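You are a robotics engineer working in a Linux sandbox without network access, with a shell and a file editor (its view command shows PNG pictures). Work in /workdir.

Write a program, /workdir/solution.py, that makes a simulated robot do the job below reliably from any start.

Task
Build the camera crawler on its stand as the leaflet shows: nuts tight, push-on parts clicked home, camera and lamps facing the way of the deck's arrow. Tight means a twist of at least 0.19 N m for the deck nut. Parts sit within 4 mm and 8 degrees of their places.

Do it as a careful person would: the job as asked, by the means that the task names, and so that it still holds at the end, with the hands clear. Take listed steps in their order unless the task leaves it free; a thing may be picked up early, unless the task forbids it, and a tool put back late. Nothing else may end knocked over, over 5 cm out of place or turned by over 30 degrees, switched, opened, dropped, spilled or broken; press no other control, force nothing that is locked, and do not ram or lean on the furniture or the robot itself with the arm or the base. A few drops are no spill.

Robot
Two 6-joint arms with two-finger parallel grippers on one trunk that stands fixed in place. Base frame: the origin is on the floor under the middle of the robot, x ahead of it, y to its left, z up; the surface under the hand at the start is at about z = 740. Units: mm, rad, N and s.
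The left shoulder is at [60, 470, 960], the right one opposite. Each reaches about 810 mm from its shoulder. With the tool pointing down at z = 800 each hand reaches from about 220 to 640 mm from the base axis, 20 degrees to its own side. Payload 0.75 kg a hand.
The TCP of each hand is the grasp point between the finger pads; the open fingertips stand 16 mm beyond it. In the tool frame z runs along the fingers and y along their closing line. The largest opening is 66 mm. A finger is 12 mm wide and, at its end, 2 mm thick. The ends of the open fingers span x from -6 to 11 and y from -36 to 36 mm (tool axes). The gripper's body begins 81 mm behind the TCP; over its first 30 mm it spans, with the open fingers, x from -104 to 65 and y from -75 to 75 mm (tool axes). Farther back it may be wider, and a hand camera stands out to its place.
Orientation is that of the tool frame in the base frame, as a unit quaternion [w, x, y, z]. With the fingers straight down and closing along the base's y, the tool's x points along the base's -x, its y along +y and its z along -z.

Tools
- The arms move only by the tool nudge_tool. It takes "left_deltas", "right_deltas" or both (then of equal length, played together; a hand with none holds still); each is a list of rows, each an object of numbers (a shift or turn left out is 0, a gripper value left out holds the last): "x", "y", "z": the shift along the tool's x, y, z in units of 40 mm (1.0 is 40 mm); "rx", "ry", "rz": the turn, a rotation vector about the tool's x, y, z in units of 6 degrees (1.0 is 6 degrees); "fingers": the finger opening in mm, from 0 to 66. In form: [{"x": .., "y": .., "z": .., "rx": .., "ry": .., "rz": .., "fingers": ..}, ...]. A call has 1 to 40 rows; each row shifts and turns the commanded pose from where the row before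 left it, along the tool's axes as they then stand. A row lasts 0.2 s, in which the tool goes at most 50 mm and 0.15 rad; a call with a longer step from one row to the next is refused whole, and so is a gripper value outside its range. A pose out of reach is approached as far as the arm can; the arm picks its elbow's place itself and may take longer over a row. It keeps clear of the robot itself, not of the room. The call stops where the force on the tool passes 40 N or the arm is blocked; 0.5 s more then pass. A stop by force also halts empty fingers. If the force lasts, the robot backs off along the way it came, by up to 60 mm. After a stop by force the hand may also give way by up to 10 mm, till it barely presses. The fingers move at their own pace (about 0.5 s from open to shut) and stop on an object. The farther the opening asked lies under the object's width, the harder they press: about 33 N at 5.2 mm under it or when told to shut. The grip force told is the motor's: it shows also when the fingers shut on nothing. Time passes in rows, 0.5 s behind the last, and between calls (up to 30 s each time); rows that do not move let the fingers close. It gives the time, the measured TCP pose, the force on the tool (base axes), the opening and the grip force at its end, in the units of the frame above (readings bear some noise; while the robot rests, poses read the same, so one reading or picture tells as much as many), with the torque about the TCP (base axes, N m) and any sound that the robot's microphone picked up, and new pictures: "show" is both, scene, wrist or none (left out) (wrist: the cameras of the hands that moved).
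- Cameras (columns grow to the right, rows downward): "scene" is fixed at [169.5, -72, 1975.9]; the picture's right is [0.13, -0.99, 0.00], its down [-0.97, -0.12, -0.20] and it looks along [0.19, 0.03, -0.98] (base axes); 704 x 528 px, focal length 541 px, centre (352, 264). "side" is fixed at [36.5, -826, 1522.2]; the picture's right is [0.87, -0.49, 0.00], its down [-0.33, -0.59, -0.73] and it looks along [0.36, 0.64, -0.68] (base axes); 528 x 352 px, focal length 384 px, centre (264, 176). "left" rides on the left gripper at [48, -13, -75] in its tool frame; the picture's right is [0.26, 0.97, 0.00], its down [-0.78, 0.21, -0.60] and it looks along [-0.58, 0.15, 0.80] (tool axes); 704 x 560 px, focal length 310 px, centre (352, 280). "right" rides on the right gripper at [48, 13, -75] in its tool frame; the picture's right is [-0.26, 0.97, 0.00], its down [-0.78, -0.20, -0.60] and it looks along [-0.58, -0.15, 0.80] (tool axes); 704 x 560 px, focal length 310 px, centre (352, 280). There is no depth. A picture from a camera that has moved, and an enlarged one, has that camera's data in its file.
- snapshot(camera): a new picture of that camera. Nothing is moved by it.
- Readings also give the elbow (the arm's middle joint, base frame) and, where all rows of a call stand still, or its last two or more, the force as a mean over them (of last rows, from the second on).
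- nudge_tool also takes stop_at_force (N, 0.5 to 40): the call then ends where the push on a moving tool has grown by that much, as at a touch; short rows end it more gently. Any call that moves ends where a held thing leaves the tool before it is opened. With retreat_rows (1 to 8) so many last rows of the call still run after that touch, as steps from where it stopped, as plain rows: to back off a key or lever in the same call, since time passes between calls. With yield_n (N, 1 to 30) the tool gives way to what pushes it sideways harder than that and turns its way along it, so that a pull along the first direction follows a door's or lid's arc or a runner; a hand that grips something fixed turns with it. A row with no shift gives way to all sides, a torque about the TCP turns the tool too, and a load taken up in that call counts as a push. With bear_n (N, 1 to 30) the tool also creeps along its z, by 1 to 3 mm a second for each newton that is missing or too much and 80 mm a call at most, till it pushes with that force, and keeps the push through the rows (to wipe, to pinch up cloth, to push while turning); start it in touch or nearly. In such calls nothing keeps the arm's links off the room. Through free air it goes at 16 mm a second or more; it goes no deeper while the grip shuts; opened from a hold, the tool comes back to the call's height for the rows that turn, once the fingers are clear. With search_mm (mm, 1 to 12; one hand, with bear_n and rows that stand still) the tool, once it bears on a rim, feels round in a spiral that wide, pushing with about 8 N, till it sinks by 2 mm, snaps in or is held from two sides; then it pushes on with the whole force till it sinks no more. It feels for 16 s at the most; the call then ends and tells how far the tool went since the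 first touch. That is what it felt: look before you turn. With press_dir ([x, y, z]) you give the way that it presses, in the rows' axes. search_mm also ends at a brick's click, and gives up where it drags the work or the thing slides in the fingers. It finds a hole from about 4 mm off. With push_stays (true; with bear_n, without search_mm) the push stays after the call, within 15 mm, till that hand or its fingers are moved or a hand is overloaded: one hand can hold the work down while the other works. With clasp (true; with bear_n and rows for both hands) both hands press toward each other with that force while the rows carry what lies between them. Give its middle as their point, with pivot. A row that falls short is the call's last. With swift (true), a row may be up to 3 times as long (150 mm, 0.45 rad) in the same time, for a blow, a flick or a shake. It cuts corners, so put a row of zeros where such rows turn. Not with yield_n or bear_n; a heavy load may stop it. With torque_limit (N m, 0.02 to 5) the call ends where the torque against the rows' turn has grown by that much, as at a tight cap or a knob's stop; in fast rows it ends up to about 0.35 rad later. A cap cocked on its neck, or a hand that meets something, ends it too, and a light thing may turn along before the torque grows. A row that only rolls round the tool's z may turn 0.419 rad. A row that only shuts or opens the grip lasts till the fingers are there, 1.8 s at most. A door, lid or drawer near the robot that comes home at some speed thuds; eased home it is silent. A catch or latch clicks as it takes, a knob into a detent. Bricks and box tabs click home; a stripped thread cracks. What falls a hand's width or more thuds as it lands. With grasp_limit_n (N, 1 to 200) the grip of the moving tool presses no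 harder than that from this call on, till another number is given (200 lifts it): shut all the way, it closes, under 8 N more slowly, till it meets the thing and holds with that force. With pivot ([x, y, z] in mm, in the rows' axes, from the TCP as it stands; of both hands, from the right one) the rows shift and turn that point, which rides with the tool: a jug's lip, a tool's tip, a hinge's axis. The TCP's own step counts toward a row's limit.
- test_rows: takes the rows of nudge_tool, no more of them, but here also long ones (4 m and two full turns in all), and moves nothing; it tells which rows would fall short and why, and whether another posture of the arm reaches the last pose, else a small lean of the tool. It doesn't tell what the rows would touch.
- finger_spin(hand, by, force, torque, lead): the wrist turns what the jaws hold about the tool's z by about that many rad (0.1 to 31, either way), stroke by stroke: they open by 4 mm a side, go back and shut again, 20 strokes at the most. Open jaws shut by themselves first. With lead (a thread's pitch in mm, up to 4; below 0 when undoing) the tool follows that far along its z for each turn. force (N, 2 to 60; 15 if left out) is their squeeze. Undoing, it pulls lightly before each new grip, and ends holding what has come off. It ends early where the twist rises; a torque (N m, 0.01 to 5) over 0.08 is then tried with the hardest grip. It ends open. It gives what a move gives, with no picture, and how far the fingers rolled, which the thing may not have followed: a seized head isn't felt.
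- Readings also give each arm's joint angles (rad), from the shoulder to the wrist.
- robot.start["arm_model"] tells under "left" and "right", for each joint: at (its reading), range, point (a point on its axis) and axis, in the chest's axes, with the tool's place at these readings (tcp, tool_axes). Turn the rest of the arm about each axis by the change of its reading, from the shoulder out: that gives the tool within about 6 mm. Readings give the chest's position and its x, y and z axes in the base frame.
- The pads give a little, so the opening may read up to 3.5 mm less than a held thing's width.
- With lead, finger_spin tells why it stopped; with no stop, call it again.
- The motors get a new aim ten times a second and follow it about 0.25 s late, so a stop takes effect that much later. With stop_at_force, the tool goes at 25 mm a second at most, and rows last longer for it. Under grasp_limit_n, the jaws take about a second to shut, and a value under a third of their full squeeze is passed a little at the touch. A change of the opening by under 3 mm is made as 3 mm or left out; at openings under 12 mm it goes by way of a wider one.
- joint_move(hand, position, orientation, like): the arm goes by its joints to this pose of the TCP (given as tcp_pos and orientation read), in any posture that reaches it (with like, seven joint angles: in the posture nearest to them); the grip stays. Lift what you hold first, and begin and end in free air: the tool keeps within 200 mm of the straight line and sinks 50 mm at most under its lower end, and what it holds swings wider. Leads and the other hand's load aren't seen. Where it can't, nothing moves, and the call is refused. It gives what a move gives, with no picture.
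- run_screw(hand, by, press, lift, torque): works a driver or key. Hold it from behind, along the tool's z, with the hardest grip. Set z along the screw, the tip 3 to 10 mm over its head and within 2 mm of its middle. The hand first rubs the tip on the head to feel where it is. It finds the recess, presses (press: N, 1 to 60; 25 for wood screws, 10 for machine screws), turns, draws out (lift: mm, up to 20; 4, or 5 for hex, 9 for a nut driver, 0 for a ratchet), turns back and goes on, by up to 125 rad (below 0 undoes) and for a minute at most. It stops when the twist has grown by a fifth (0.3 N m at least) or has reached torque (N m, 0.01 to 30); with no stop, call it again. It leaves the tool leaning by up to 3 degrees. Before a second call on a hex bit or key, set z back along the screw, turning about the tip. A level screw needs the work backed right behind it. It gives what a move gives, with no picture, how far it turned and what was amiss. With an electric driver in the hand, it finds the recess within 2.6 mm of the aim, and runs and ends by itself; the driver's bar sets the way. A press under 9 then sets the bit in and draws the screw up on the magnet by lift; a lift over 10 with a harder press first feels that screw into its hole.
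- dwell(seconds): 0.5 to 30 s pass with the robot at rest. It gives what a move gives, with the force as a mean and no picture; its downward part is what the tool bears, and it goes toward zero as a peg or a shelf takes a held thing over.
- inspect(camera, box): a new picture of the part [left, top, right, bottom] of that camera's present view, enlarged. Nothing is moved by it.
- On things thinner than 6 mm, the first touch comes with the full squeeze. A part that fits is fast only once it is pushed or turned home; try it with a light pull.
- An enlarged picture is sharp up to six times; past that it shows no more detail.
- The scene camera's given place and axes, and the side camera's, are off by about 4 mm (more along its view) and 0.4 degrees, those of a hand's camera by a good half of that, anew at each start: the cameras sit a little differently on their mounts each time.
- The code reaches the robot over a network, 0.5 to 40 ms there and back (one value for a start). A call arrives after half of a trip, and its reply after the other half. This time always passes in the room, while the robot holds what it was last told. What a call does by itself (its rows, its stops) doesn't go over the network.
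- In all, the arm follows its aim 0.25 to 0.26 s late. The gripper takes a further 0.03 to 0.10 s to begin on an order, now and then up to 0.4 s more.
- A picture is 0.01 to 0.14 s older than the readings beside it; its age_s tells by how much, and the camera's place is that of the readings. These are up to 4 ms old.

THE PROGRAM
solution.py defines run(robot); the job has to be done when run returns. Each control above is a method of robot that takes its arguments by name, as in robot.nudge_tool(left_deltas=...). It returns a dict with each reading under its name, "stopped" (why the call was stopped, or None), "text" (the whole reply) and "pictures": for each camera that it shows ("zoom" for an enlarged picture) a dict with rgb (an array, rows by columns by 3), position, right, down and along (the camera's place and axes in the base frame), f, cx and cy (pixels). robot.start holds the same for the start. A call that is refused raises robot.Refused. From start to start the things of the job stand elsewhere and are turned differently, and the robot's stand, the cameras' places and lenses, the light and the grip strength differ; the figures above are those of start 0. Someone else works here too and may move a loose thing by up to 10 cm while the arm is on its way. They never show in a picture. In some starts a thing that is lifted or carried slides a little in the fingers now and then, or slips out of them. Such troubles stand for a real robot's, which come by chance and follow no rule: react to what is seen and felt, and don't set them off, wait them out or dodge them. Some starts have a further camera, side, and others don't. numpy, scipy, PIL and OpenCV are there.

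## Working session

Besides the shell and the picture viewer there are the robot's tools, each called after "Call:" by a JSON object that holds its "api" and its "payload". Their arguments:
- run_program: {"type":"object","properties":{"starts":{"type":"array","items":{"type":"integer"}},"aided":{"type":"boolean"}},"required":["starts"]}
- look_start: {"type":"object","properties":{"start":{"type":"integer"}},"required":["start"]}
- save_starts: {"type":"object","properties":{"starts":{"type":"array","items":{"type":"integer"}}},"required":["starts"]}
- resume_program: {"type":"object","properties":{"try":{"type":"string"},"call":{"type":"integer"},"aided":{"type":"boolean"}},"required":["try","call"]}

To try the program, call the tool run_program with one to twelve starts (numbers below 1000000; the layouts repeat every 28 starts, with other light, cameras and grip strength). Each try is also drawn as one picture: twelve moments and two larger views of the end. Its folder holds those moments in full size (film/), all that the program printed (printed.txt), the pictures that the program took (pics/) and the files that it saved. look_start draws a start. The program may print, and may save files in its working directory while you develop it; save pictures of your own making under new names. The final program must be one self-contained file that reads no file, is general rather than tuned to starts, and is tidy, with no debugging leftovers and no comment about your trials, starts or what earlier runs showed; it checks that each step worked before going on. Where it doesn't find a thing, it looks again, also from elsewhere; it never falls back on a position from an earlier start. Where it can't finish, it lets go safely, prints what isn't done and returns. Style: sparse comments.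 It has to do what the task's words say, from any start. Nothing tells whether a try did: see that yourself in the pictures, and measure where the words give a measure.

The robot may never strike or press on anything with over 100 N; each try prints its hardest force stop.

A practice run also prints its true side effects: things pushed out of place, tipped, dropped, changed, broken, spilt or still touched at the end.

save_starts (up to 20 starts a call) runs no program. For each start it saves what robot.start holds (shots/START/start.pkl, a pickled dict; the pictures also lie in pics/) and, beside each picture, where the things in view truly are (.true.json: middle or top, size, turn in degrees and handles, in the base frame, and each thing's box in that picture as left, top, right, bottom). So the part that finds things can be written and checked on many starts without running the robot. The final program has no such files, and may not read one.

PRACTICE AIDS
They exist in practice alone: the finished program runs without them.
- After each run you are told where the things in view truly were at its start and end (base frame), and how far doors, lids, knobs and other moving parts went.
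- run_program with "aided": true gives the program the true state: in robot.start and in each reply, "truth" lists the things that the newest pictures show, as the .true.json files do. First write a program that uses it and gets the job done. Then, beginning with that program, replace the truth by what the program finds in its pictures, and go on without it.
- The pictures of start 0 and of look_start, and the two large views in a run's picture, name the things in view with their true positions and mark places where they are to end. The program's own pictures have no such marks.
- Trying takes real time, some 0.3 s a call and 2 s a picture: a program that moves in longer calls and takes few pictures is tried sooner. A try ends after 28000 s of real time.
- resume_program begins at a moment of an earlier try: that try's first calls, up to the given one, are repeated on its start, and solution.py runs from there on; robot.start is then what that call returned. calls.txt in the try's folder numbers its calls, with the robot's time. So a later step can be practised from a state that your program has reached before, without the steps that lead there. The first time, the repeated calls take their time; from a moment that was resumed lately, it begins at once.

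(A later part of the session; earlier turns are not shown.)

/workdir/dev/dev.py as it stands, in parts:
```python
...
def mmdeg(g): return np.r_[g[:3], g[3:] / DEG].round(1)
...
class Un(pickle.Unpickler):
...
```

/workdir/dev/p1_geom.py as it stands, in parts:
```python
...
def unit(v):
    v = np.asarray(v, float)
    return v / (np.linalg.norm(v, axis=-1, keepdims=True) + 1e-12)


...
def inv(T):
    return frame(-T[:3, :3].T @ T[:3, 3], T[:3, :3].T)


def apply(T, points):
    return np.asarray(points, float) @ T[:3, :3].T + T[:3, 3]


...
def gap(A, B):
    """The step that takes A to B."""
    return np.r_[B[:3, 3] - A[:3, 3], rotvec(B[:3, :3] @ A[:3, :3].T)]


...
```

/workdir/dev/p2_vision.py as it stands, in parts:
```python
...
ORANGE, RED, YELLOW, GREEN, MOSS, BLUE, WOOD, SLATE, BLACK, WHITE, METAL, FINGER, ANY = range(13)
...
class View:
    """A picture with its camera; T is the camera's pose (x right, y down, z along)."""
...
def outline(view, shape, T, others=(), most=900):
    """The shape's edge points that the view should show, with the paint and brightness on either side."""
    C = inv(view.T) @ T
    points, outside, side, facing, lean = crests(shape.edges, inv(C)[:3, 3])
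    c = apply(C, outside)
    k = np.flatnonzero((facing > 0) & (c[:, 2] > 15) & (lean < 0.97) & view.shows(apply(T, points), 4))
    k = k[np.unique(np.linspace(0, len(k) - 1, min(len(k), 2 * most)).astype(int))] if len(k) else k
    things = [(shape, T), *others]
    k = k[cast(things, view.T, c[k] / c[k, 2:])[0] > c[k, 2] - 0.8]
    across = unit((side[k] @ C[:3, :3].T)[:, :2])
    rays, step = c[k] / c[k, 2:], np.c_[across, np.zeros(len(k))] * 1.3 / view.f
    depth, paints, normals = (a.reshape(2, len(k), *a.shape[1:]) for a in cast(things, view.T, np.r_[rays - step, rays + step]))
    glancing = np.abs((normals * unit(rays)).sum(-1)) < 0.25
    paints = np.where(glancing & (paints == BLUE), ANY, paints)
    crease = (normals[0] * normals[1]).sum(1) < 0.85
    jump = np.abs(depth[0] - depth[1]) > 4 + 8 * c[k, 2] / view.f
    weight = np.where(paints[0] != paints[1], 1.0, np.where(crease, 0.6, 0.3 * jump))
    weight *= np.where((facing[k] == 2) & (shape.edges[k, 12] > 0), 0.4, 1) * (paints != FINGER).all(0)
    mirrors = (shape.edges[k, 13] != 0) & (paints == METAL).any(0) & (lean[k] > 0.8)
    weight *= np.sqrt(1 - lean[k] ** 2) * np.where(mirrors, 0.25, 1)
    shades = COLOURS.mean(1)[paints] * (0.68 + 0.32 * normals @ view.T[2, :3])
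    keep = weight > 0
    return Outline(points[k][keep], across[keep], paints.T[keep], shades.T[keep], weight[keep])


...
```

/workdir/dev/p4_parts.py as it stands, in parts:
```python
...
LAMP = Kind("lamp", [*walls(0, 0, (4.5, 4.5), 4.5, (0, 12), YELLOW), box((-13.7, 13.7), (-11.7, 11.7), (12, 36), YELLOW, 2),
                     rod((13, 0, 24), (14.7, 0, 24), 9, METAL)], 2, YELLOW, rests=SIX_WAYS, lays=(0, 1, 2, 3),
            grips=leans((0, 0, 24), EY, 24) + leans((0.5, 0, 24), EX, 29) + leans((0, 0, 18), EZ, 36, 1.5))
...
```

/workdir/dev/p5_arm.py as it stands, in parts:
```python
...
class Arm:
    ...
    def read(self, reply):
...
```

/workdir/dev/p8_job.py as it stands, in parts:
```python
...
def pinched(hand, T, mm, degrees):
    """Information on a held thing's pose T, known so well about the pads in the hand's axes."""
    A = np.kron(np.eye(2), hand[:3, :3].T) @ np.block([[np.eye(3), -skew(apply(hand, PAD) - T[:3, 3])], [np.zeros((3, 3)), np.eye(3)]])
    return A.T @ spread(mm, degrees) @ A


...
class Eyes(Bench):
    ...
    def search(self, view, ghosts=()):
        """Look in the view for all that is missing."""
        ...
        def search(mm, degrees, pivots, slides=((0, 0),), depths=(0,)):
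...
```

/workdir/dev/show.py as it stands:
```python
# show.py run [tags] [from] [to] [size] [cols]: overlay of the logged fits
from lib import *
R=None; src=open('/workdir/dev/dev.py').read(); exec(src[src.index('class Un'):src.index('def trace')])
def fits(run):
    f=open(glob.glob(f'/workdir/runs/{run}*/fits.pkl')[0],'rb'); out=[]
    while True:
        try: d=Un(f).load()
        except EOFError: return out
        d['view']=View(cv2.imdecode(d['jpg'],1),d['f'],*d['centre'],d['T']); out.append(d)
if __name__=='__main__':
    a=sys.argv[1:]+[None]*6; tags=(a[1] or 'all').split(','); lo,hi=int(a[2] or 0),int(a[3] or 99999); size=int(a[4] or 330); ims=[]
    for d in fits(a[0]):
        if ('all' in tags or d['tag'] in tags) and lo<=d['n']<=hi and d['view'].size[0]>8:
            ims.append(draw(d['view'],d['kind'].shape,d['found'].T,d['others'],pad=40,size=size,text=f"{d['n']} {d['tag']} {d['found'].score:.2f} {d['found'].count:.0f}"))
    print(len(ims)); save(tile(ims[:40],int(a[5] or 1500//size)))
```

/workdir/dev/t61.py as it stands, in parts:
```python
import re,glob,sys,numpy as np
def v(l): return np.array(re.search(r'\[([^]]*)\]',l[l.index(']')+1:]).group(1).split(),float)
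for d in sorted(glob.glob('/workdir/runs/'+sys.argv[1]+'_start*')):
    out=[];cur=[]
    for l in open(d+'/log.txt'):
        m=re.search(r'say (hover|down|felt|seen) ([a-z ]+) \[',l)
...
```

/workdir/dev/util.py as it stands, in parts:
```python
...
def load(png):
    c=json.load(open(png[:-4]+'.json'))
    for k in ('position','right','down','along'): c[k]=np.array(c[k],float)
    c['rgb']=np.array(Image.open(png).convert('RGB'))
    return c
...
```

View /workdir/pics/m.png

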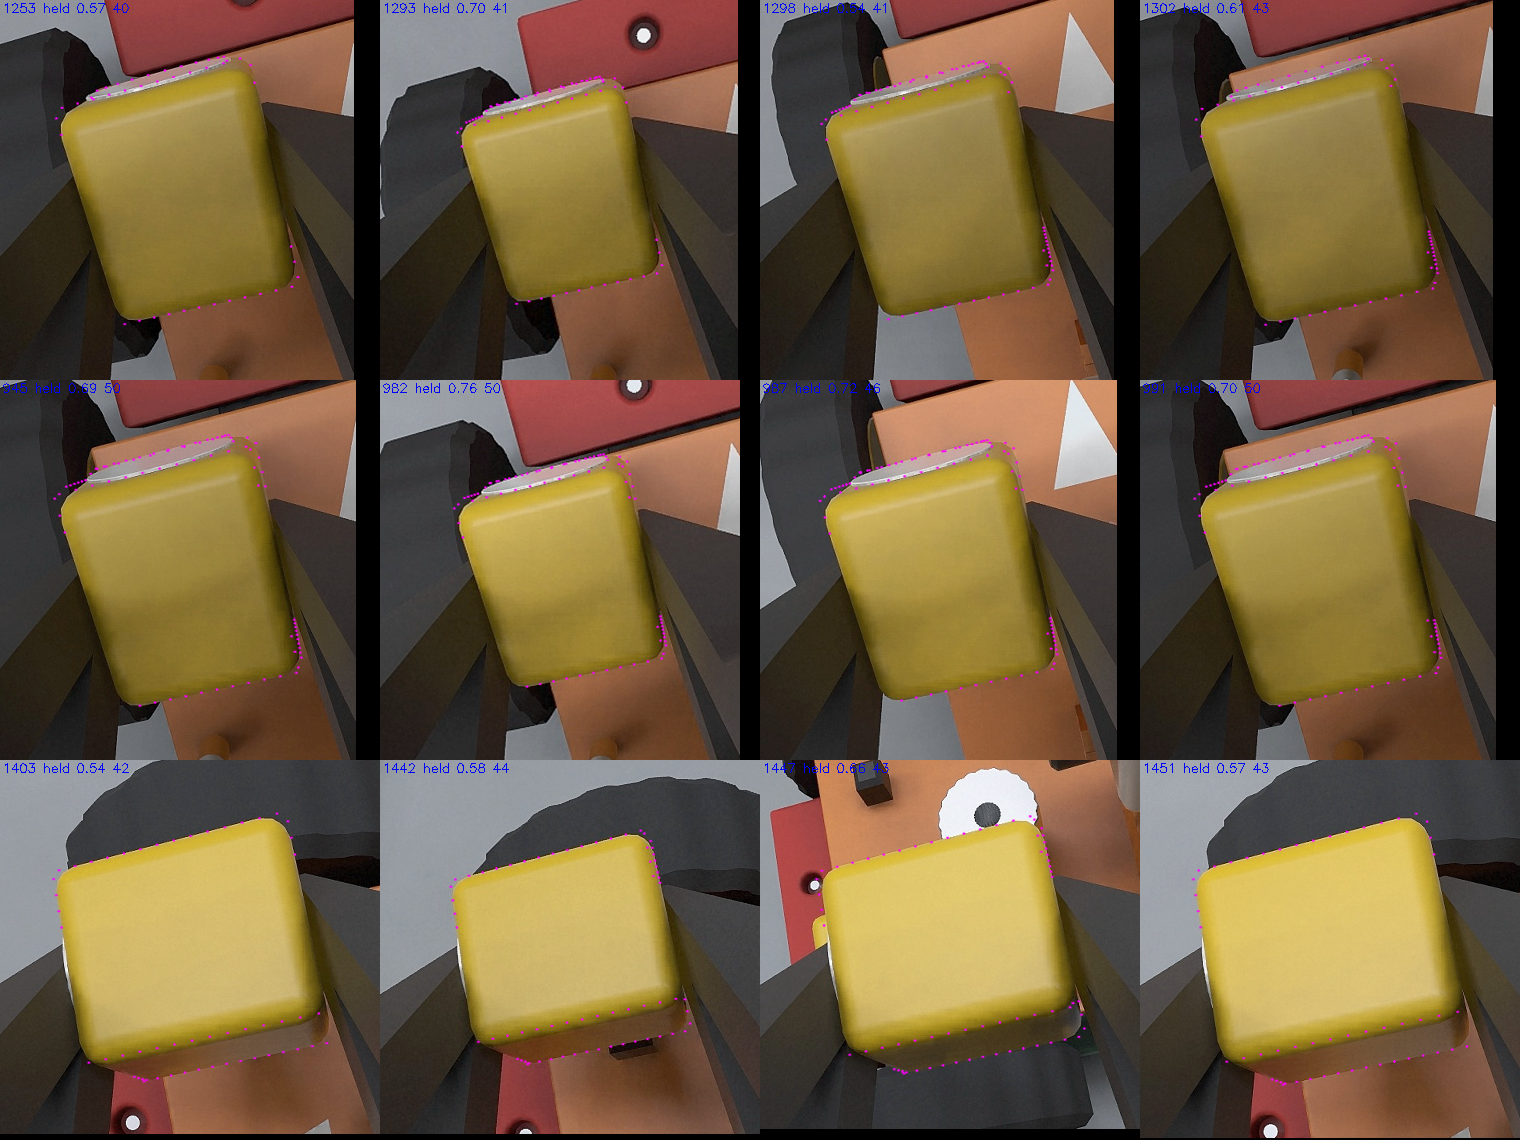

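```bash
cd /workdir/dev; cat > t63.py <<'E'
import re
from show import *
def v(l): return np.array(re.search(r'\[([^]]*)\]',l[l.index(']')+1:]).group(1).split(),float)
res={}
for d in sorted(glob.glob('/workdir/runs/05[0237]_start*')):
    f=open(d+'/fits.pkl','rb'); held=[]
    while True:
        try: x=Un(f).load()
        except EOFError: break
        if x['tag']=='held': held.append((x['n'],x['kind'],x['found'].T,x['T'],x['others'][-1][1]))
    cur=[]
    for l in open(d+'/log.txt'):
        m=re.search(r'^\[(\d+)\] say (hover|down|felt|seen) ([a-z ]+) \[',l)
        if not m: continue
        n,w,k=m.groups(); n=int(n)
        if w=='hover': cur.append(n)
        elif w=='seen' and cur:
            h=[h for h in held if h[0]<cur[0]][-1]; T=h[2]; hand=h[4]
            s=unit(apply(inv(T),h[3][:3,3])-h[1].shape.middle)
            side=(inv(T)@hand)[:3,0]
            lean=np.degrees(np.arctan2(*( (inv(hand)@T)[[0,2],2]*(1,-1))))
            res.setdefault(k,[]).append((round(lean),round(np.degrees(np.arccos(s[2]))),len(cur),'x' if abs((inv(T)@hand)[0,1])>.7 else 'y')); cur=[]
for k in sys.argv[1:]:
    print(k,' '.join(f"{a}/{b}{d}:{c}" for a,b,c,d in sorted(res[k])))
E
python3 t63.py lamp antenna "mast camera" "wheel unit" "deck nut" "roll bar" bumper; sed -n '52,300p' p7_plan.py
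```

```text
lamp -74/97x:7 -73/98x:7 -72/95x:2 -71/94x:2 -71/94x:5 -69/92x:1 -55/81y:7 -48/72x:2 -47/71x:1 -47/72x:2 -47/73x:2 -47/73x:4 -46/70x:4 -45/68x:1 -44/69x:1 -32/58x:3 -29/55y:1 -15/40y:1 -2/28y:1 -2/29y:1 -1/27y:1 -1/27y:2 -1/27y:4 -1/28y:1 -1/28y:1 -1/29y:1 -1/30y:1 -1/30y:2 0/26y:1 0/28y:1 0/28y:1 0/29y:3 1/26y:4 1/29y:2 2/25y:1 2/25y:2 2/26y:1 5/24y:7 14/15y:1 15/15x:1 16/14y:1 16/14y:1 18/11y:1 18/11y:7 19/10y:7 19/10y:7 19/11y:7 19/11y:7 19/11y:7 20/8x:1 20/10y:7 20/10y:7 20/11y:7 21/9y:7 21/10y:7 21/10y:7 21/10y:7 22/9y:7 22/9y:7 22/9y:7 31/9y:7 32/9y:7 34/10y:7 44/16x:7 44/17x:4 45/16x:1 45/16x:4 45/17x:2 45/17x:5 45/18x:1 46/16y:1 46/18y:1 46/18y:7 46/18y:7 46/19x:2 47/20x:1 60/31x:1 61/31x:4 61/31y:7
antenna -30/71y:7 -29/72y:1 -29/73y:1 -17/60y:3 -15/54y:1 -15/54y:1 -15/55y:2 -15/56y:2 -15/58y:1 -15/58y:2 -14/52y:7 -14/54y:1 -14/54y:1 -14/55y:2 -14/55y:5 -14/56y:1 -14/56y:6 -2/38y:6 -1/36y:1 -1/39y:3 -1/40y:1 0/36y:3 0/36y:7 0/37y:2 0/37y:2 0/37y:4 0/38y:1 0/38y:1 0/38y:1 0/39y:2 0/39y:5 0/39y:5 0/39y:7 0/40y:2 0/41y:1 1/34y:3 1/38y:6 1/38y:7 1/39y:1 10/26y:7 13/23y:5 14/21y:2 15/18y:2 15/20y:2 15/21y:1 15/21y:5 15/22y:7 15/22y:7 16/18y:1 16/19y:2 16/20y:7
mast camera -90/105x:5 -73/85y:1 -63/77x:5 -62/75x:4 -62/77x:2 -60/75x:1 -59/74x:5 -52/68x:7 -45/58y:1 -45/60x:1 -45/60y:1 -45/61x:1 -44/59x:1 -44/60x:1 -44/60x:1 -44/61x:1 -31/49x:2 43/14x:1 44/12y:1 44/13y:3 46/14x:1 46/15x:2 46/16x:2 59/25x:1 59/27x:1 60/24y:1 60/29x:1
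wheel unit -61/81y:7 -61/83y:7 -58/78y:7 -53/70y:2 -51/68y:7 -47/66y:7 -45/65y:3 -45/65y:5 -44/62y:7 -43/60y:6 -43/60y:7 -42/63y:3 -35/57y:7 -32/53y:1 -32/55y:7 -31/53y:2 -31/53y:7 -31/54y:5 -31/55y:7 -30/44x:1 -30/45x:1 -30/46x:1 -30/46x:3 -30/46x:7 -30/47x:7 -29/47x:2 -29/47x:5 -29/52y:3 -29/53y:5 -28/50y:7 -27/51y:7 -23/41x:1 -19/48x:1 -19/49x:1 -17/44y:4 -16/30x:7 -16/33x:1 -16/46x:6 -16/47x:2 -16/49x:7 -15/30x:1 -15/30x:4 -15/30x:5 -15/31x:4 -15/32x:1 -15/32x:2 -15/32x:2 -15/32x:7 -15/32x:7 -15/32x:7 -15/34x:2 -15/44x:3 -15/45x:2 -15/46x:1 -15/46x:1 -15/46x:2 -15/47x:2 -14/30x:1 -14/30x:1 -14/30x:2 -14/30x:2 -14/30x:7 -14/31x:2 -14/31x:4 -14/31x:4 -14/32x:4 -14/32x:4 -14/33x:3 -14/33y:7 -4/19x:4 -3/19x:7 -3/20x:5 -3/20x:7 -2/18x:3 -2/20x:1 -2/20x:3 -2/20x:4 -2/20x:4 -2/21x:2 -2/21x:3 -2/21x:4 -2/21x:7 -2/22x:4 -2/33x:1 -2/34x:1 -2/34x:1 -2/34x:2 -2/34x:3 -2/35x:1 -2/35x:1 -2/35x:2 -2/36x:1 -2/36x:2 -2/36x:3 -2/36x:7 -1/19x:4 -1/36x:4 10/11y:7 12/21x:3 14/22x:5 14/23x:5 15/16y:7 15/19x:1 15/19x:1 15/19x:2 15/19x:7 15/21x:2 15/22x:1 16/7y:1 16/18x:1 16/18x:7 17/7y:7 25/23y:2 29/10y:7 30/10y:1 30/11y:1 30/19y:2 30/20y:1 30/20y:1 31/20y:7 34/24y:4 44/22y:2
deck nut -45/71y:1 -30/56y:1 -30/57y:1 -30/57y:1 -30/59y:1 -30/60y:1 -16/43y:15 -16/44y:1 -15/41y:2 -15/42y:1 -15/43y:1 -15/43y:1 -15/43y:1 -15/44y:1 -15/44y:1 -15/44y:4 -15/45y:1 -15/46y:1 -14/43y:1 -1/30y:9 -1/31y:1 -1/31y:2 0/27y:1 0/27y:10 0/28y:1 0/28y:1 0/28y:1 0/28y:1 0/28y:2 0/28y:15 0/29y:1 0/29y:1 0/29y:1 0/29y:2 0/29y:3 0/29y:7 0/30y:1 0/30y:1 0/30y:1 0/30y:1 0/30y:2 0/30y:2 0/30y:2 0/30y:3 0/30y:4 0/31y:1 0/31y:4 0/31y:6 14/17y:2 15/18y:1 15/18y:4 25/6y:9 25/7y:15 33/7y:15 33/8y:15 33/8y:15 33/8y:15 33/8y:15 33/8y:15 44/15y:1 45/15y:1
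roll bar -31/42y:3 -30/40y:1 -30/41y:1 -30/42y:1 -30/42y:1 -30/42y:4 -29/40y:1 -29/42y:1 -28/40y:1 -28/40y:2 -15/29y:1 -15/29y:1 -15/31y:2 -15/32y:2 -14/29y:1 -14/30y:1 -14/30y:1 -14/30y:2 -14/31y:1 0/19y:1 0/19y:1 0/20y:1 0/20y:1 0/20y:1 0/22y:1 0/22y:1 0/22y:1 0/22y:3 1/18y:2 1/18y:2 1/19y:1 1/20y:1 1/20y:1 1/20y:13 1/21y:1 3/17y:7 10/11y:3 15/12y:1 16/10y:2 18/6y:6 18/8y:1 24/2y:3 30/5y:2 30/6y:1 30/7y:1 30/7y:4 30/28x:2 31/5y:2 44/11y:2 45/13y:1 45/13y:1 46/12y:3 60/24y:2 61/23y:3 61/23y:4
bumper -44/67x:6 -30/51x:1 -30/52x:6 -30/53x:15 -29/50x:2 -29/50x:15 -29/52x:1 -14/37x:2 -14/37x:2 -14/38x:2 -14/39x:1 -13/36x:1 0/24x:1 0/26x:1 1/23x:1 1/23x:1 1/24x:1 1/25x:1 1/25x:1 1/25x:5 1/25x:6 1/26x:1 1/26x:5 1/27x:1 2/22x:2 2/22x:3 2/23x:1 2/23x:2 2/23x:2 2/24x:1 2/24x:1 2/24x:1 2/24x:1 2/24x:1 2/24x:1 2/24x:2 2/24x:2 2/24x:3 2/24x:15 2/25x:1 2/25x:1 2/25x:1 2/25x:1 2/25x:3 3/23x:1 3/23x:2 29/6x:4 30/5x:1 30/6x:1 30/6x:15 30/6x:15 30/7x:1 30/7x:3 30/7x:15 30/7x:15 31/6x:3 31/7x:3 45/14x:3

def block_points(xs, ys, zs, pitch):
    axes = [np.linspace(a, b, 2 + int(abs(b - a) / pitch)) for a, b in (xs, ys, zs)]
    points = np.array(list(itertools.product(*axes)))
    return points[((points == points.min(0)) | (points == points.max(0))).any(1)]


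BLOCKS = (((-28, 28), (-76, 76), (-112, -81)), ((28, 66), (-30, 30), (-115, -62)),
          ((-106, -55), (-26, 26), (-153, -92)), ((-40, 40), (-40, 40), (-235, -112)))
BODY = np.vstack([block_points(*block, pitch) for block, pitch in zip(BLOCKS, (14, 14, 14, 22))])
BODY_CORNERS = np.vstack([block_points(*block, 55) for block in BLOCKS])


@lru_cache
def finger_points(opening):
    points = []
    for back in (0, 3, 6, 10, 14, 19, 25, 32, 40, 50, 60, 72, 84, 96):
        xs = np.linspace(max(-1.6 - 0.37 * back, -27), min(9 + 0.2 * back, 23) + 10 * (55 < back < 75), 4 + back // 14)
        ys = np.linspace(min(0.09 * back, 5), min(1.6 + 0.47 * back, 28), 2 + back // 25)
        points += [(x, s * (opening / 2 + y), 16.5 - back) for x in xs for y in ys for s in BOTH]
    return np.array(points)


def parked(side):
    p = np.array([70, 210.0 * SIDES[side], 1050])
    out = p - shoulder(side)
    return frame(p, rot(EZ * np.arctan2(out[1], out[0])) @ rot(EY * np.pi))


def spread_out(poses, points):
    return points @ np.swapaxes(poses[..., :3, :3], -1, -2) + poses[..., None, :3, 3]


def crowding(terrain, tools, opening):
    """The cost of how near the gripper comes to the terrain in these poses; infinite where it does more than brush it."""
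    fingers, body = spread_out(tools, finger_points(round(opening))), spread_out(tools, BODY)
    least = terrain.room(fingers, 1)
    cost = np.where((least > -0.6) & (terrain.room(body, 9) > 4), 6.0 * (least < 1.2), np.inf)
    return cost + 2.0 * (terrain.room(fingers, 3) < 1.2) + 0.6 * (terrain.room(fingers, 6) < 1.2) + (terrain.room(body, 18) < 12)


def strain(arm, tools, lift=0.0, reserve=0.0):
    """The cost of the arm's posture for these poses; infinite where it can't take them, with that reserve
    in the elbow, or can't rise so far from them."""
    q = arm.inverse(tools) - arm.offsets
    bend, wrist = q[..., 2] - ELBOW_BEND, q[..., 4]
    tilt = np.arccos(np.clip(-tools[..., 2, 2], -1, 1))
    near_limits = np.maximum([q[..., 1] - 1.15, 0.6 - bend, 0.6 - wrist, wrist - 1.85], 0)
    cost = 2.2 * tilt ** 2 + 0.02 * q[..., 5] ** 2 + np.tensordot((900, 30, 25, 25), near_limits ** 2, 1)
    able = (q[..., 1] < 1.212 - 0.4 * reserve) & (bend > 0.3 + reserve) & (bend < 2.45) & (wrist > 0.3) & (wrist < 2.05)
    able &= (np.abs(q[..., 3]) < 2) & (np.abs(q[..., 5]) < 2.92)
    able &= np.linalg.norm(tools[..., :2, 3] - HAND * tools[..., :2, 2] - parked(arm.side)[:2, 3] * (1, -1), axis=-1) > 170
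    if lift:
        q = arm.inverse(shift(z=lift) @ tools) - arm.offsets
        able &= (q[..., 2] - ELBOW_BEND > 0.22 + reserve) & (q[..., 4] > 0.22) & (q[..., 4] < 2.08) & (np.abs(q[..., 5]) < 3)
    return np.where(able, cost, np.inf)


def stretch(poses):
    """How far across the table the poses lie from the nearer shoulder."""
    return np.min([np.linalg.norm(poses[..., :2, 3] - shoulder(side)[:2], axis=-1) for side in SIDES], 0)


def raised(arm, T, height):
    """The pose lifted, and drawn in or stood up as far as the arm then needs."""
    T = shift(z=height) @ T
    out = unit((T[:3, 3] - shoulder(arm.side)) * (1, 1, 0))
    for _ in range(60):
        q = arm.inverse(T) - arm.offsets
        if not q[2] - ELBOW_BEND > 0.28:
            T = frame(-4 * out) @ T
        elif not 0.28 < q[4] < 2.09 or abs(q[3]) > 2.1:
            T = moved(T, np.r_[0, 0, 0, np.cross(EZ, out) * (0.04 if q[4] < 2 else -0.04)])
        else:
            break
    return T


@lru_cache(maxsize=None)
def clears(kind, hold, opening, up):
    """Whether the open gripper, at this pose on the thing, clears the thing itself, also on its way up."""
    points = apply(np.reshape(hold, (4, 4)), np.vstack([finger_points(opening), BODY]))
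    points = np.vstack([points + h * unit(up) for h in ((0, 8, 18, 30, 50) if any(up) else (0,))])
    points = points[np.linalg.norm(points - kind.shape.middle, axis=1) < kind.shape.reach + 3]
    return bool(len(points) == 0 or kind.shape.distance(points).min() > 0.9)


@lru_cache
def sound_grips(kind):
    return np.array([clears(kind, tuple(T.ravel()), round(width + 3), (0, 0, 0)) for T, width in zip(kind.grips, kind.widths)])


def way_up(tool):
    """Upward, square to the closing line."""
    return unit(EZ - tool[2, 1] * tool[:3, 1])


def way_out(kind, part, tool):
    """The way of the open fingers to and from a grip; along them where they would catch in a roll bar's arch."""
    hooked = kind is BAR and abs(part[2, 2]) > 0.7 and abs(tool[:3, 1] @ part[:3, 0]) > 0.7
    return -tool[:3, 2] if hooked else way_up(tool)


def grips_at(kind, places, tweaks=EXACT):
    """For each way to hold a thing at these places from above: the place, the grip, the thing's pose, the tool's and a cost.
    The tweaks skew the fingers, which then turn the thing as they shut, lean them and draw them back."""
    parts = (np.array(places).reshape(-1, 1, 4, 4) @ kind.twins).reshape(-1, 4, 4)
    rise = np.einsum("pi,gij->pgj", parts[:, 2, :3], kind.grips[:, :3, :3])
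    p, g = np.nonzero((rise[..., 2] < 0.1) & (np.abs(rise[..., 1]) < 0.87) & sound_grips(kind))
    tweaks = np.array(list(itertools.product(*tweaks)))
    p, g, (skew, lean, back) = np.repeat(p, len(tweaks)), np.repeat(g, len(tweaks)), np.tile(tweaks, (len(p), 1)).T
    holds = kind.grips[g] @ frame(PAD)
    if lean.any():
        holds[:, :3, :3] = holds[:, :3, :3] @ Rotation.from_rotvec(np.outer(lean * DEG, EY)).as_matrix()
        holds[:, :3, 3] -= back[:, None] * holds[:, :3, 2]
        k = (back == 0) | (kind.shape.distance(holds[:, :3, 3] + 4 * holds[:, :3, 2]) < 0)
        p, g, skew, lean, back, holds = (a[k] for a in (p, g, skew, lean, back, holds))
    tools = parts[p] @ holds
    tools[:, :3, :3] = Rotation.from_rotvec(np.outer(skew * DEG, EZ)).as_matrix() @ tools[:, :3, :3]
    tools = tools @ frame(-PAD)
    corners = np.array([(x, y, z) for xs, ys, z in (((-1.6, 9), (-12, 12), 16.5), ((-28, 66), (-30, 30), -62),
                                                    ((-106, 28), (-30, 30), -92)) for x, y in grid(xs, ys)])
    k = (tools[:, 2, :3] @ corners.T + tools[:, 2, 3:]).min(1, initial=1e9) > TABLE + 1.5
    costs = 6 * tools[:, 2, 1] ** 2 + kind.grip_costs[g] + (skew / 14) ** 2 + np.abs(lean) / 8 + back / 2
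    return p[k] // len(kind.twins), g[k], parts[p[k]], tools[k], costs[k]


def access(terrain, kind, grip, part, tool, letting_go=False):
    """The cost of getting the open gripper to that grip or away from it, and the opening to do it with."""
    way = way_out(kind, part, tool)
    hold, up = tuple((inv(part) @ tool).round(2).ravel()), tuple(np.round(4 * way @ part[:3, :3]))
    poses, best = np.array([tool, frame(30 * way) @ tool]), (np.inf, WIDEST)
    for spare, cost in ((14, 0), (24, 0.1), (7, 0.7), (3.4, 1.5))[:3 + letting_go]:
        opening = round(min(WIDEST, kind.widths[grip] + spare))
        if cost < best[0]:
            cost += crowding(terrain, poses, opening).max()
            if cost < best[0] and clears(kind, hold, opening, up):
                best = cost, opening
    return best


Option = namedtuple("Option", "arm grip hold part tool")


class Options:
    """The ways in which the arms could hold a thing at some places, with costs that are checked when needed."""

    def __init__(self, arms, kind, places, terrain, seated=False, tweaks=EXACT, reserve=0.0):
        self.arms, self.kind, self.terrain, self.seated = arms, kind, terrain, seated
        place, grip, part, tool, costs = grips_at(kind, places, tweaks)
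        costs = np.array([strain(arm, tool, 30, reserve) for arm in arms]) + costs
        k = np.flatnonzero(np.isfinite(costs).any(0))
        costs[:, k[terrain.room(spread_out(tool[k], BODY_CORNERS), 9) <= 4]] = np.inf
        self.arm, k = np.nonzero(np.isfinite(costs))
        self.place, self.grip, self.part, self.tool = place[k], grip[k], part[k], tool[k]
        self.cost, self.checked = costs[self.arm, k], np.zeros(len(k), bool)
        self.hold = self.arm * len(kind.grips) + self.grip

    def check(self, i):
        """Add the cost of crowding to that option, once; tells whether it rose."""
        if self.checked[i]:
            return False
        extra = access(self.terrain, self.kind, self.grip[i], self.part[i], self.tool[i], self.seated)[0]
        self.cost[i] += extra
        self.checked[i] = True
        return extra > 0

    def least(self):
        while len(self.cost) and self.check(self.cost.argmin()):
            pass
        return self.cost.min(initial=np.inf)

    def by_hold(self):
        for i in np.flatnonzero(self.cost < self.least() + RELAY):
            self.check(i)
        return least_by(self.hold, len(self.arms) * len(self.kind.grips), self.cost)[0]

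    def __getitem__(self, i):
        return Option(self.arms[self.arm[i]], self.grip[i], self.hold[i], self.part[i], self.tool[i])


def least_by(group, count, costs):
    """For each group its least cost and the index that has it."""
    best, which = np.full(count, np.inf), np.zeros(count, int)
    np.minimum.at(best, group, costs)
    k = np.flatnonzero(costs == best[group])
    which[group[k]] = k
    return best, which


Route = namedtuple("Route", "cost pick put relays")


def best_route(start, goal, last=None, earlier=None, relays=(0,)):
    """The cheapest chain of grips from start to goal, by way of so many places: the last, and earlier ones. Gives its first leg."""
    holds = len(start.arms) * len(start.kind.grips)
    between = [None, last] + [earlier or last] * max(relays)
    relays = [n for n in relays if all(len(options.cost) for options in between[1:n + 1])]
    while len(start.cost) and relays:
        levels, rests = [least_by(goal.hold, holds, goal.cost)], [None]
        for way in between[1:max(relays) + 1]:
            rests.append(least_by(way.place, way.place.max() + 1, way.cost + levels[-1][0][way.hold]))
            levels.append(least_by(way.hold, holds, RELAY + way.cost + rests[-1][0][way.place]))
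        totals = np.array([start.cost + levels[n][0][start.hold] for n in relays])
        n, i = np.unravel_index(totals.argmin(), totals.shape)
        if not np.isfinite(totals[n, i]):
            break
        links, hold = [(start, i)], start.hold[i]
        for level in range(relays[n], 0, -1):
            down = levels[level][1][hold]
            up = rests[level][1][between[level].place[down]]
            links += [(between[level], down), (between[level], up)]
            hold = between[level].hold[up]
        links.append((goal, levels[0][1][hold]))
        if not any([options.check(k) for options, k in links]):
            return Route(totals[n, i], start[i], links[1][0][links[1][1]], relays[n])
    return None


def cost_of(route):
    return route.cost if route else 100.0


def free_places(arms, kind, terrain, ground, many=False):
    """Poses on clear, level ground in which a thing of that kind can be put down: some for both arms, some roomy for each."""
    def clearance(free):
        return 4 * cv2.distanceTransform(free.astype(np.uint8), cv2.DIST_L2, 5)

    def best_spots(radius):
        spots, picked = ground_spots[ground_spots[:, 3] > radius + 6], []
        far = np.array([np.linalg.norm(spots[:, :2] - shoulder(arm.side)[:2], axis=1) for arm in arms])
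        tight = 2 * np.maximum(radius + 20 - spots[:, 3], 0) + 2 * np.maximum(radius + 45 - spots[:, 4], 0)
        tight += 2 * np.maximum(np.abs(spots[:, 1]) - 580, 0)
        for cost, count in ((far.max(0), 7), *((np.abs(d - 450) + 0.1 * far.max(0) - np.minimum(spots[:, 4], 130), 4) for d in far)):
            cost = cost + tight / (1 + 3 * many)
            for _ in range(min(count * (1 + 2 * many), len(spots))):
                picked.append(spots[cost.argmin(), :3])
                cost[np.linalg.norm(spots[:, :2] - picked[-1][:2], axis=1) < 60 - 30 * many] += 1000
        return picked

    heights, ground_spots = cv2.dilate(terrain.heights, np.ones((3, 3)))[::4, ::4], []
    for level in (TABLE, TABLE + 9):
        flat, roomy = clearance((np.abs(heights - level) < 1) & ground[::4, ::4]), clearance(heights < level + 10)
        ground_spots += [(*(AREA_LO + (4 * i, 4 * j)), level, flat[i, j], roomy[i, j]) for i, j in np.argwhere(flat > 15)
                         if i % (3 - many) == j % (3 - many) == 0]
    ground_spots, ways, places = np.reshape(ground_spots, (-1, 5)), [], []
    for rest in kind.lays:
        spots = best_spots(max(np.linalg.norm(apply(rest, kind.shape.skin)[:, :2], axis=1).max(), 12))
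        for way in (S @ rest for S in spins(30)):
```

```bash
cd /workdir/dev; sed -n '1,36p;300,345p' p7_plan.py; grep -n "def \|^class " p7_plan.py | sed -n '30,80p'
```

```text
# ---------------------------------------------------------------- planning

RELAY = 7.0
SWING = 95.0
RESERVE = 0.2
TABS = np.array([(i * 44, j * 32.4, 54.4) for i, j in grid(BOTH, BOTH)])
SKEWS = (0, -15, 15, -30, 30)
EXACT = ((0,), (0,), (0,))
HELD_ABOVE = {BUMPER: 14.0, NUT: 6.0}


class Seat(Thing):
    """A part in its place on the crawler; depth is how far it goes into what takes it."""

    def __init__(self, step, kind, base, place, depth):
        super().__init__(kind, base.T @ place)
        self.on_stand = place if base.on_stand is None else base.on_stand @ place
        self.step, self.base, self.depth = step, base, depth
        self.push_on, self.filled, self.threaded, self.fast, self.done = 6 < step < 10, False, False, False, False

    @property
    def entry(self):
        return self.T @ shift(z=HELD_ABOVE.get(self.kind, 0))

    def holds(self, off, highest):
        """Whether a part with this pose over the seat is in its place."""
        return -5 < off[2, 3] < highest and angle(off[:3, 2], EZ) < 4.5 and norm(off[:2, 3]) < 3.5

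    def astray(self, off):
        """Whether a part with this pose over the seat lies too far off for a push to bring it home."""
        most_tilt, highest = {WHEEL: (13, np.inf), RECEIVER: (8, 4.5)}.get(self.kind, (np.inf, np.inf))
        return norm(off[:2, 3]) > 7 or angle(off[:3, 2], EZ) > most_tilt or off[2, 3] > highest


        for way in (S @ rest for S in spins(30)):
            if not ways or np.abs((way @ kind.twins)[:, None, :3, :3] - np.array(ways)[:, :3, :3]).max((2, 3)).min() > 0.02:
                ways.append(way)
                places += [frame(spot) @ way for spot in spots]
    return places


def clear_path(arm, terrain, goal, opening):
    """Joint waypoints to the goal pose that keep the hand and its load off the terrain."""
    points = np.vstack([finger_points(round(max(opening, arm.width)))[::3], BODY])
    if arm.load:
        points = np.vstack([points, apply(arm.hold, arm.load.shape.skin[::3])])

    def room(a, b):
        n = 2 + int(np.abs((b - a) * (550, 500, 450, 250, 250, 120)).max() / 12)
        return terrain.room(spread_out(np.array([arm.forward(q) for q in np.linspace(a, b, n)]), points), 18).min()

    ends, best = ((arm.pose, arm.q), (goal, arm.solve(goal))), (-np.inf, None)
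    for level in (0, 830, 870, 910, 950, 1000, 1060, 1130):
        ups = [arm.inverse(raised(arm, T, level - T[2, 3])) if level > T[2, 3] + 8 else q for T, q in ends]
        if not np.isnan(ups).any():
            path = [up for up, (_, q) in zip(ups, ends) if up is not q] + [ends[1][1]]
            best = max(best, (room(*ups), path), key=lambda b: b[0])
            if best[0] > 22:
                break
    if best[0] < -5:
        raise Trouble("there is no clear path")
    return best[1]


def towed(T, tab, goals):
    """The stand's poses when that tab is drawn straight to each of the goals; it swings round like a trailer."""
    lever, ways = complex(*(T[:3, :3] @ tab)[:2]), (goals - apply(T, tab)[:2]) @ (1, 1j)
    before = np.angle(ways / lever)
    after = 2 * np.arctan(np.tan(before / 2) * np.exp(-abs(ways * lever) / (SWING ** 2 + abs(lever) ** 2)))
    poses = np.tile(T, (len(goals), 1, 1))
    poses[:, :3, :3] = Rotation.from_rotvec(np.outer(before - after, EZ)).as_matrix() @ T[:3, :3]
    poses[:, :2, 3] = goals - (poses[:, :3, :3] @ tab)[:, :2]
    return poses


def towing_way(T, tab, goal):
    start = apply(T, tab)[:2]
    return towed(T, tab, np.linspace(start, goal, 2 + int(norm(goal - start) / 20)))


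275:def free_places(arms, kind, terrain, ground, many=False):
277:    def clearance(free):
280:    def best_spots(radius):
307:def clear_path(arm, terrain, goal, opening):
313:    def room(a, b):
330:def towed(T, tab, goals):
341:def towing_way(T, tab, goal):
346:def best_tow(arms, terrain, way, tab):
365:def within(poses, points, xs, ys):
371:def swept(way, thing):
377:def good_stations(bench):
379:    def beside(way):
428:class Bench:
431:    def __init__(self, arms):
437:    def stand(self):
441:    def parts(self):
445:    def covered(self):
448:    def things(self, *but):
451:    def terrain_of_fixtures(self):
454:    def terrain_under(self, thing):
457:    def missing(self, kind):
460:    def empty_seats(self, kind):
463:    def plan_for(self, T):
467:    def move_crawler(self, T):
472:    def stand_way(self):
475:    def at_step(self, step):
480:    def ways_to_take(self, part, things):
490:    def places(self, kind, things, away_from=None, many=False):
499:    def goal(self, seats):
502:    def routes(self, parts, seats, things):
516:    def pairs(self, kind, things):
523:    def way_aside(self, part, seats, away_from=None):
533:    def blockers(self, part):
535:        def cost(without):
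547:    def in_the_way(self, part, step):
552:    def forecast(self):
558:    def snags(self):
560:        def aside(part, seat):
567:    def choose_station(self):
578:    def misplaced(self):
```

```bash
cd /workdir/dev; sed -n '428,586p' p7_plan.py; cat allplan.sh; sed -n 1,40p t21.py
```

```text
class Bench:
    """What stands where on the table, and the ways to get each part to its seat."""

    def __init__(self, arms):
        self.arms, self.loose, self.seats, self.station, self.tow, self.ground = arms, [], [], None, None, None
        self.tows, self.reserve = 0, RESERVE
        self.shunned = {kind: np.zeros(len(arms) * len(kind.grips)) for kind in KINDS}

    @property
    def stand(self):
        return next(t for t in self.loose if t.kind is STAND)

    @property
    def parts(self):
        return [t for t in self.loose if t.kind not in (*FIXTURES, STAND)]

    @property
    def covered(self):
        return any(s.filled and s.kind is DECK for s in self.seats)

    def things(self, *but):
        return [t for t in self.loose + [s for s in self.seats if s.filled] if t not in but]

    def terrain_of_fixtures(self):
        return Terrain([t for t in self.loose if t.kind in FIXTURES])

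    def terrain_under(self, thing):
        return Terrain([t for t in self.things(thing) if t.kind in (*FIXTURES, STAND) or t.on_stand is not None])

    def missing(self, kind):
        return kind.count - sum(t.kind is kind for t in self.things())

    def empty_seats(self, kind):
        return [s for s in self.seats if s.kind is kind and not s.filled]

    def plan_for(self, T):
        self.station = Thing(STAND, T)
        self.seats = seats_on(self.station)

    def move_crawler(self, T):
        self.stand.T = self.station.T = T
        for seat in self.seats:
            seat.T = T @ seat.on_stand

    def stand_way(self):
        return towing_way(self.stand.T, *self.tow) if self.tow else self.stand.T[None]

    def at_step(self, step):
        """What will stand on the table when that step begins."""
        gone = {STAND} | {s.kind for s in self.seats if s.step < step}
        return [t for t in self.loose if t.kind not in gone] + [self.station] + [s for s in self.seats if s.filled or s.step < step]

    def ways_to_take(self, part, things):
        terrain = Terrain([t for t in things if t is not part])
        skews = (0,) if part.kind in (NUT, ANTENNA, BAR) else SKEWS
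        for tweaks, good in ((EXACT, 2.5), ((skews, (0,), (0,)), 10), ((skews, (0, -7, 7), (0, 7)), np.inf)):
            options = Options(self.arms, part.kind, [part.T], terrain, tweaks=tweaks)
            if options.least() < good:
                break
        options.cost += self.shunned[part.kind][options.hold]
        return options

    def places(self, kind, things, away_from=None, many=False):
        terrain, ground = Terrain(things), self.ground.copy()
        if away_from:
            cv2.circle(ground, (away_from.middle[:2] - AREA_LO).astype(int)[::-1].tolist(), 230, 0, -1)
        options = Options(self.arms, kind, free_places(self.arms, kind, terrain, ground, many), terrain)
        from_edge = lookup(cv2.distanceTransform(self.ground, cv2.DIST_L2, 5), options.part[:, :3, 3])
        options.cost += np.maximum(60 + 1.5 * kind.shape.reach - from_edge, 0) / 50
        return options

    def goal(self, seats):
        return Options(self.arms, seats[0].kind, [s.entry for s in seats], Terrain(self.at_step(seats[0].step)), True, reserve=self.reserve)

    def routes(self, parts, seats, things):
        """For each of the parts the best way to each of the seats, with these things standing round."""
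        goals, between, table = [self.goal([seat]) for seat in seats], None, []
        for part in parts:
            start = self.ways_to_take(part, things)
            table.append([best_route(start, goal) for goal in goals])
            for n, goal in enumerate(goals):
                if cost_of(table[-1][n]) > RELAY + 1:
                    between = between or self.places(part.kind, [t for t in things if [t] != parts])
                    table[-1][n] = best_route(start, goal, between, relays=range(5))
                if table[-1][n] is None and len(parts) == len(seats) == 1:
                    table[-1][n] = best_route(start, goal, self.places(part.kind, [t for t in things if t is not part], many=True), relays=range(5))
        return table

    def pairs(self, kind, things):
        """Which loose part of that kind goes on which empty seat, and its route; the easiest first."""
        parts, seats = [t for t in self.parts if t.kind is kind], self.empty_seats(kind)
        table = self.routes(parts, seats, things)
        chosen = zip(*linear_sum_assignment(np.reshape([cost_of(r) for row in table for r in row], (len(parts), len(seats)))))
        return sorted(((parts[i], seats[j], table[i][j]) for i, j in chosen), key=lambda pair: cost_of(pair[2]))

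    def way_aside(self, part, seats, away_from=None):
        """The route by which the part can be laid ready for one of the seats, clear of the crawler and of the stand's way."""
        now = self.things(part)
        later = now + [Thing(STAND, T) for T in self.stand_way()] + [self.station] + [s for s in self.seats if s.step <= seats[0].step]
        start, places = self.ways_to_take(part, now), self.places(part.kind, later, away_from)
        route = best_route(start, self.goal(seats), places, self.places(part.kind, now), range(1, 6))
        if route is None and self.in_the_way(part, 0):
            route = best_route(start, places)
        return route

    def blockers(self, part):
        """The few loose parts that keep the hands from a good grip on this one."""
        def cost(without):
            return self.ways_to_take(part, self.things(*without)).least()

        near = [t for t in self.parts if t is not part and norm(t.middle - part.middle) < 330]
        enough = cost(near) + 6
        if cost(()) <= enough:
            return []
        for thing in sorted(near, key=lambda t: (t.kind not in (ANTENNA, BAR), -norm(t.middle - part.middle))):
            if cost([t for t in near if t is not thing]) <= enough:
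                near.remove(thing)
        return near

    def in_the_way(self, part, step):
        """Whether the stand, or the crawler up to that step, would meet the part."""
        built, points = [s for s in self.seats if s.step <= step], apply(part.T, part.shape.skin)
        return bool(swept(self.stand_way(), part) or step > 2 and (Terrain(built).under(points, 12) > TABLE + 1).any())

    def forecast(self):
        """For each part the step, the seat and the route that it will have when its turn comes."""
        for kind, step in {s.kind: s.step for s in self.seats if not s.filled}.items():
            for pair in self.pairs(kind, self.at_step(step) + [s for s in self.seats if s.step == step > 2]):
                yield step, *pair

    def snags(self):
        """How many parts would have no way to their seats, even if laid ready beforehand, or could not be tightened there."""
        def aside(part, seat):
            route = self.way_aside(part, [seat])
            return route and route.relays

        return sum(not (route and not self.in_the_way(part, step) or aside(part, seat)) or seat.kind is NUT and stretch(seat.T) > 581
                   for step, part, seat, route in self.forecast() if self.ways_to_take(part, self.things()).least() < np.inf)

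    def choose_station(self):
        tried = []
        for T, self.tow in itertools.islice(good_stations(self), 5):
            self.plan_for(T)
            tried.append((self.snags(), T, self.tow))
            if not tried[-1][0]:
                break
        trace("say", "snags", [t[0] for t in tried])  #D
        _, T, self.tow = min(tried, key=lambda t: t[0])
        self.plan_for(T)

    def misplaced(self):
        """The parts, with their seats, that are in the way or are better moved before the crawler takes up the room."""
        found = []
        for step, part, seat, route in self.forecast():
            if self.in_the_way(part, step):
                found.insert(0, (part, seat))
            elif route is None or route.cost > 2 * RELAY and cost_of(self.way_aside(part, [seat])) < route.cost - 3:
                found.append((part, seat))
        return found
#!/bin/bash
cd /workdir/dev; rm -f /tmp/gap*; export OMP_NUM_THREADS=1
python3 t21.py $(seq 0 2 27) > /tmp/planA.txt 2>&1 & python3 t21.py $(seq 1 2 27) > /tmp/planB.txt 2>&1; wait
from lib import *
def trace(w,*a):
    if w=='say': print('#',*a)
import lib; lib.trace=trace
def tl(T): return angle(T[:3,2],-EZ)
def rest_of(t): return int(np.argmax([max((r[2,:3]@S[:3,:3].T)@t.T[2,:3] for S in t.kind.twins) for r in t.kind.rests]))
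def dump(s,b,t):
    ter=Terrain(b.things()); im=cv2.applyColorMap(np.uint8(np.clip(np.sqrt((ter.heights-TABLE)/130),0,1)*255),cv2.COLORMAP_VIRIDIS); im[b.ground==0]//=2
    P=lambda p:(int(p[1]-AREA_LO[1]),int(p[0]-AREA_LO[0]))
    for a in b.arms: cv2.circle(im,P(shoulder(a.side)),590,(255,255,255),1)
    o=b.places(t.kind,b.things(t))
    for p in np.unique(np.round((o.part@np.r_[t.shape.middle,1])[:,:2]),axis=0): cv2.circle(im,P(p),5,(0,0,255),-1)
    cv2.circle(im,P(t.middle),30,(255,0,255),2); cv2.polylines(im,[np.array([P(p) for p in apply(b.station.T,[(125,78,0),(125,-78,0),(-125,-78,0),(-125,78,0)])])],True,(0,255,255))
    im=im[::-1,::-1][150:,240:].copy(); cv2.putText(im,f'{s} {t.kind.name}',(5,40),0,1.4,(255,255,255),2)
    cv2.imwrite(f'/tmp/gap{s}_{t.kind.name[:3]}.png',im)
    pickle.dump(dict(loose=[(KINDS.index(x.kind),x.T) for x in b.loose],i=b.loose.index(t),st=b.station.T,tow=b.tow,filled=[x.filled for x in b.seats]),open(f'/tmp/gap{s}_{t.kind.name[:3]}.pkl','wb'))
class Sim(Job):
    def __init__(b,s):
        Bench.__init__(b,[A('left'),A('right')]); b.ground=np.load(f'/tmp/ground{s}.npy'); b.loose=found(s); b.out=[]; b.s=s; b.n=0
    def take(b,t,plan):
        r=b.r=plan()
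        if r is None: raise Trouble()
        b.t=t; b.n+=1
        if b.n>70: raise SystemExit(' '.join(b.out))
        b.out.append(f"{t.kind.name[:3]}{r.pick.arm.side[0].upper()}{tl(r.pick.tool):.0f}/{tl(r.put.tool):.0f}{'*' if r.relays else ''}"); return r
    def lay(b,arm,T): b.t.T=T@inv(b.r.pick.part)@b.t.T
    def insert(b,arm,seat,twin): seat.filled=seat.done=True; b.loose.remove(b.t)
    def drag(b):
        for p in b.parts:
            if b.in_the_way(p,0): b.out.append('NOCLEAR '+p.kind.name); dump(b.s,b,p)
        b.stand.T=b.station.T; b.tow=None; b.out.append('>')
for s in map(int,sys.argv[1:]):
    t0=time.time(); b=Sim(s); T=b.stand.T; b.look_about=lambda k:None
    while b.station is None or b.tow or not b.laid_out: b.place_stand()
    st=b.station.T; t1=time.time(); b.reserve=0
    b.out=[f'{s}: {T[:2,3].round()} {heading(T):.0f} -> {st[:2,3].round()} {heading(st):.0f} ({t1-t0:.0f}s)']+b.out+['|']
    for x in b.seats:
        while not x.done:
            try: b.fit_next(x.kind)
            except Trouble:
```

```bash
cd /workdir/dev; cat > t64.py <<'E'
from show import *
import lib
src=open('/workdir/dev/p2_vision.py').read()
V={}
for name,rep in (('old','(paints == BLUE)'),('new','np.isin(paints, (BLUE, YELLOW))')):
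    g=dict(vars(lib)); exec(src.replace('(paints == BLUE)',rep),g); V[name]=g['seek']
ims=[]
for d in sorted(glob.glob('/workdir/runs/05[0237]_start*')):
    f=open(d+'/fits.pkl','rb'); prev=None; xs=[]
    while True:
        try: x=Un(f).load()
        except EOFError: break
        if x['kind'] is LAMP and x['tag']=='held':
            hand=x['others'][-1][1]
            if prev=='look': hold=inv(hand)@x['before']; n=0
            n+=1
            T=hand@hold; s=unit(apply(inv(T),x['T'][:3,3])-LAMP.shape.middle)
            if abs(s[2])>0.93 and n<4:
                view=View(cv2.imdecode(x['jpg'],1),x['f'],*x['centre'],x['T']); o=[]
                for k in V:
                    r=V[k](view,LAMP.shape,T,pinched(hand,T,(4,.4,4),(1.2,8,1.2)),x['others'],4); g=mmdeg(gap(hold,inv(hand)@r.T)); o.append(f"{r.score:.2f} x{g[0]:5.1f} z{g[2]:5.1f} p{g[4]:5.1f}")
                print(d[-4:],x['n'],n,f"{np.degrees(np.arccos(s[2])):.0f}",' | '.join(o))
        if x['tag'] in('look','held'): prev=x['tag']
E
python3 t64.py
```

```text
Traceback (most recent call last):
  File "/workdir/dev/t64.py", line 21, in <module>
    r=V[k](view,LAMP.shape,T,pinched(hand,T,(4,.4,4),(1.2,8,1.2)),x['others'],4); g=mmdeg(gap(hold,inv(hand)@r.T)); o.append(f"{r.score:.2f} x{g[0]:5.1f} z{g[2]:5.1f} p{g[4]:5.1f}")
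                                                                                    ^^^^^
NameError: name 'mmdeg' is not defined
```

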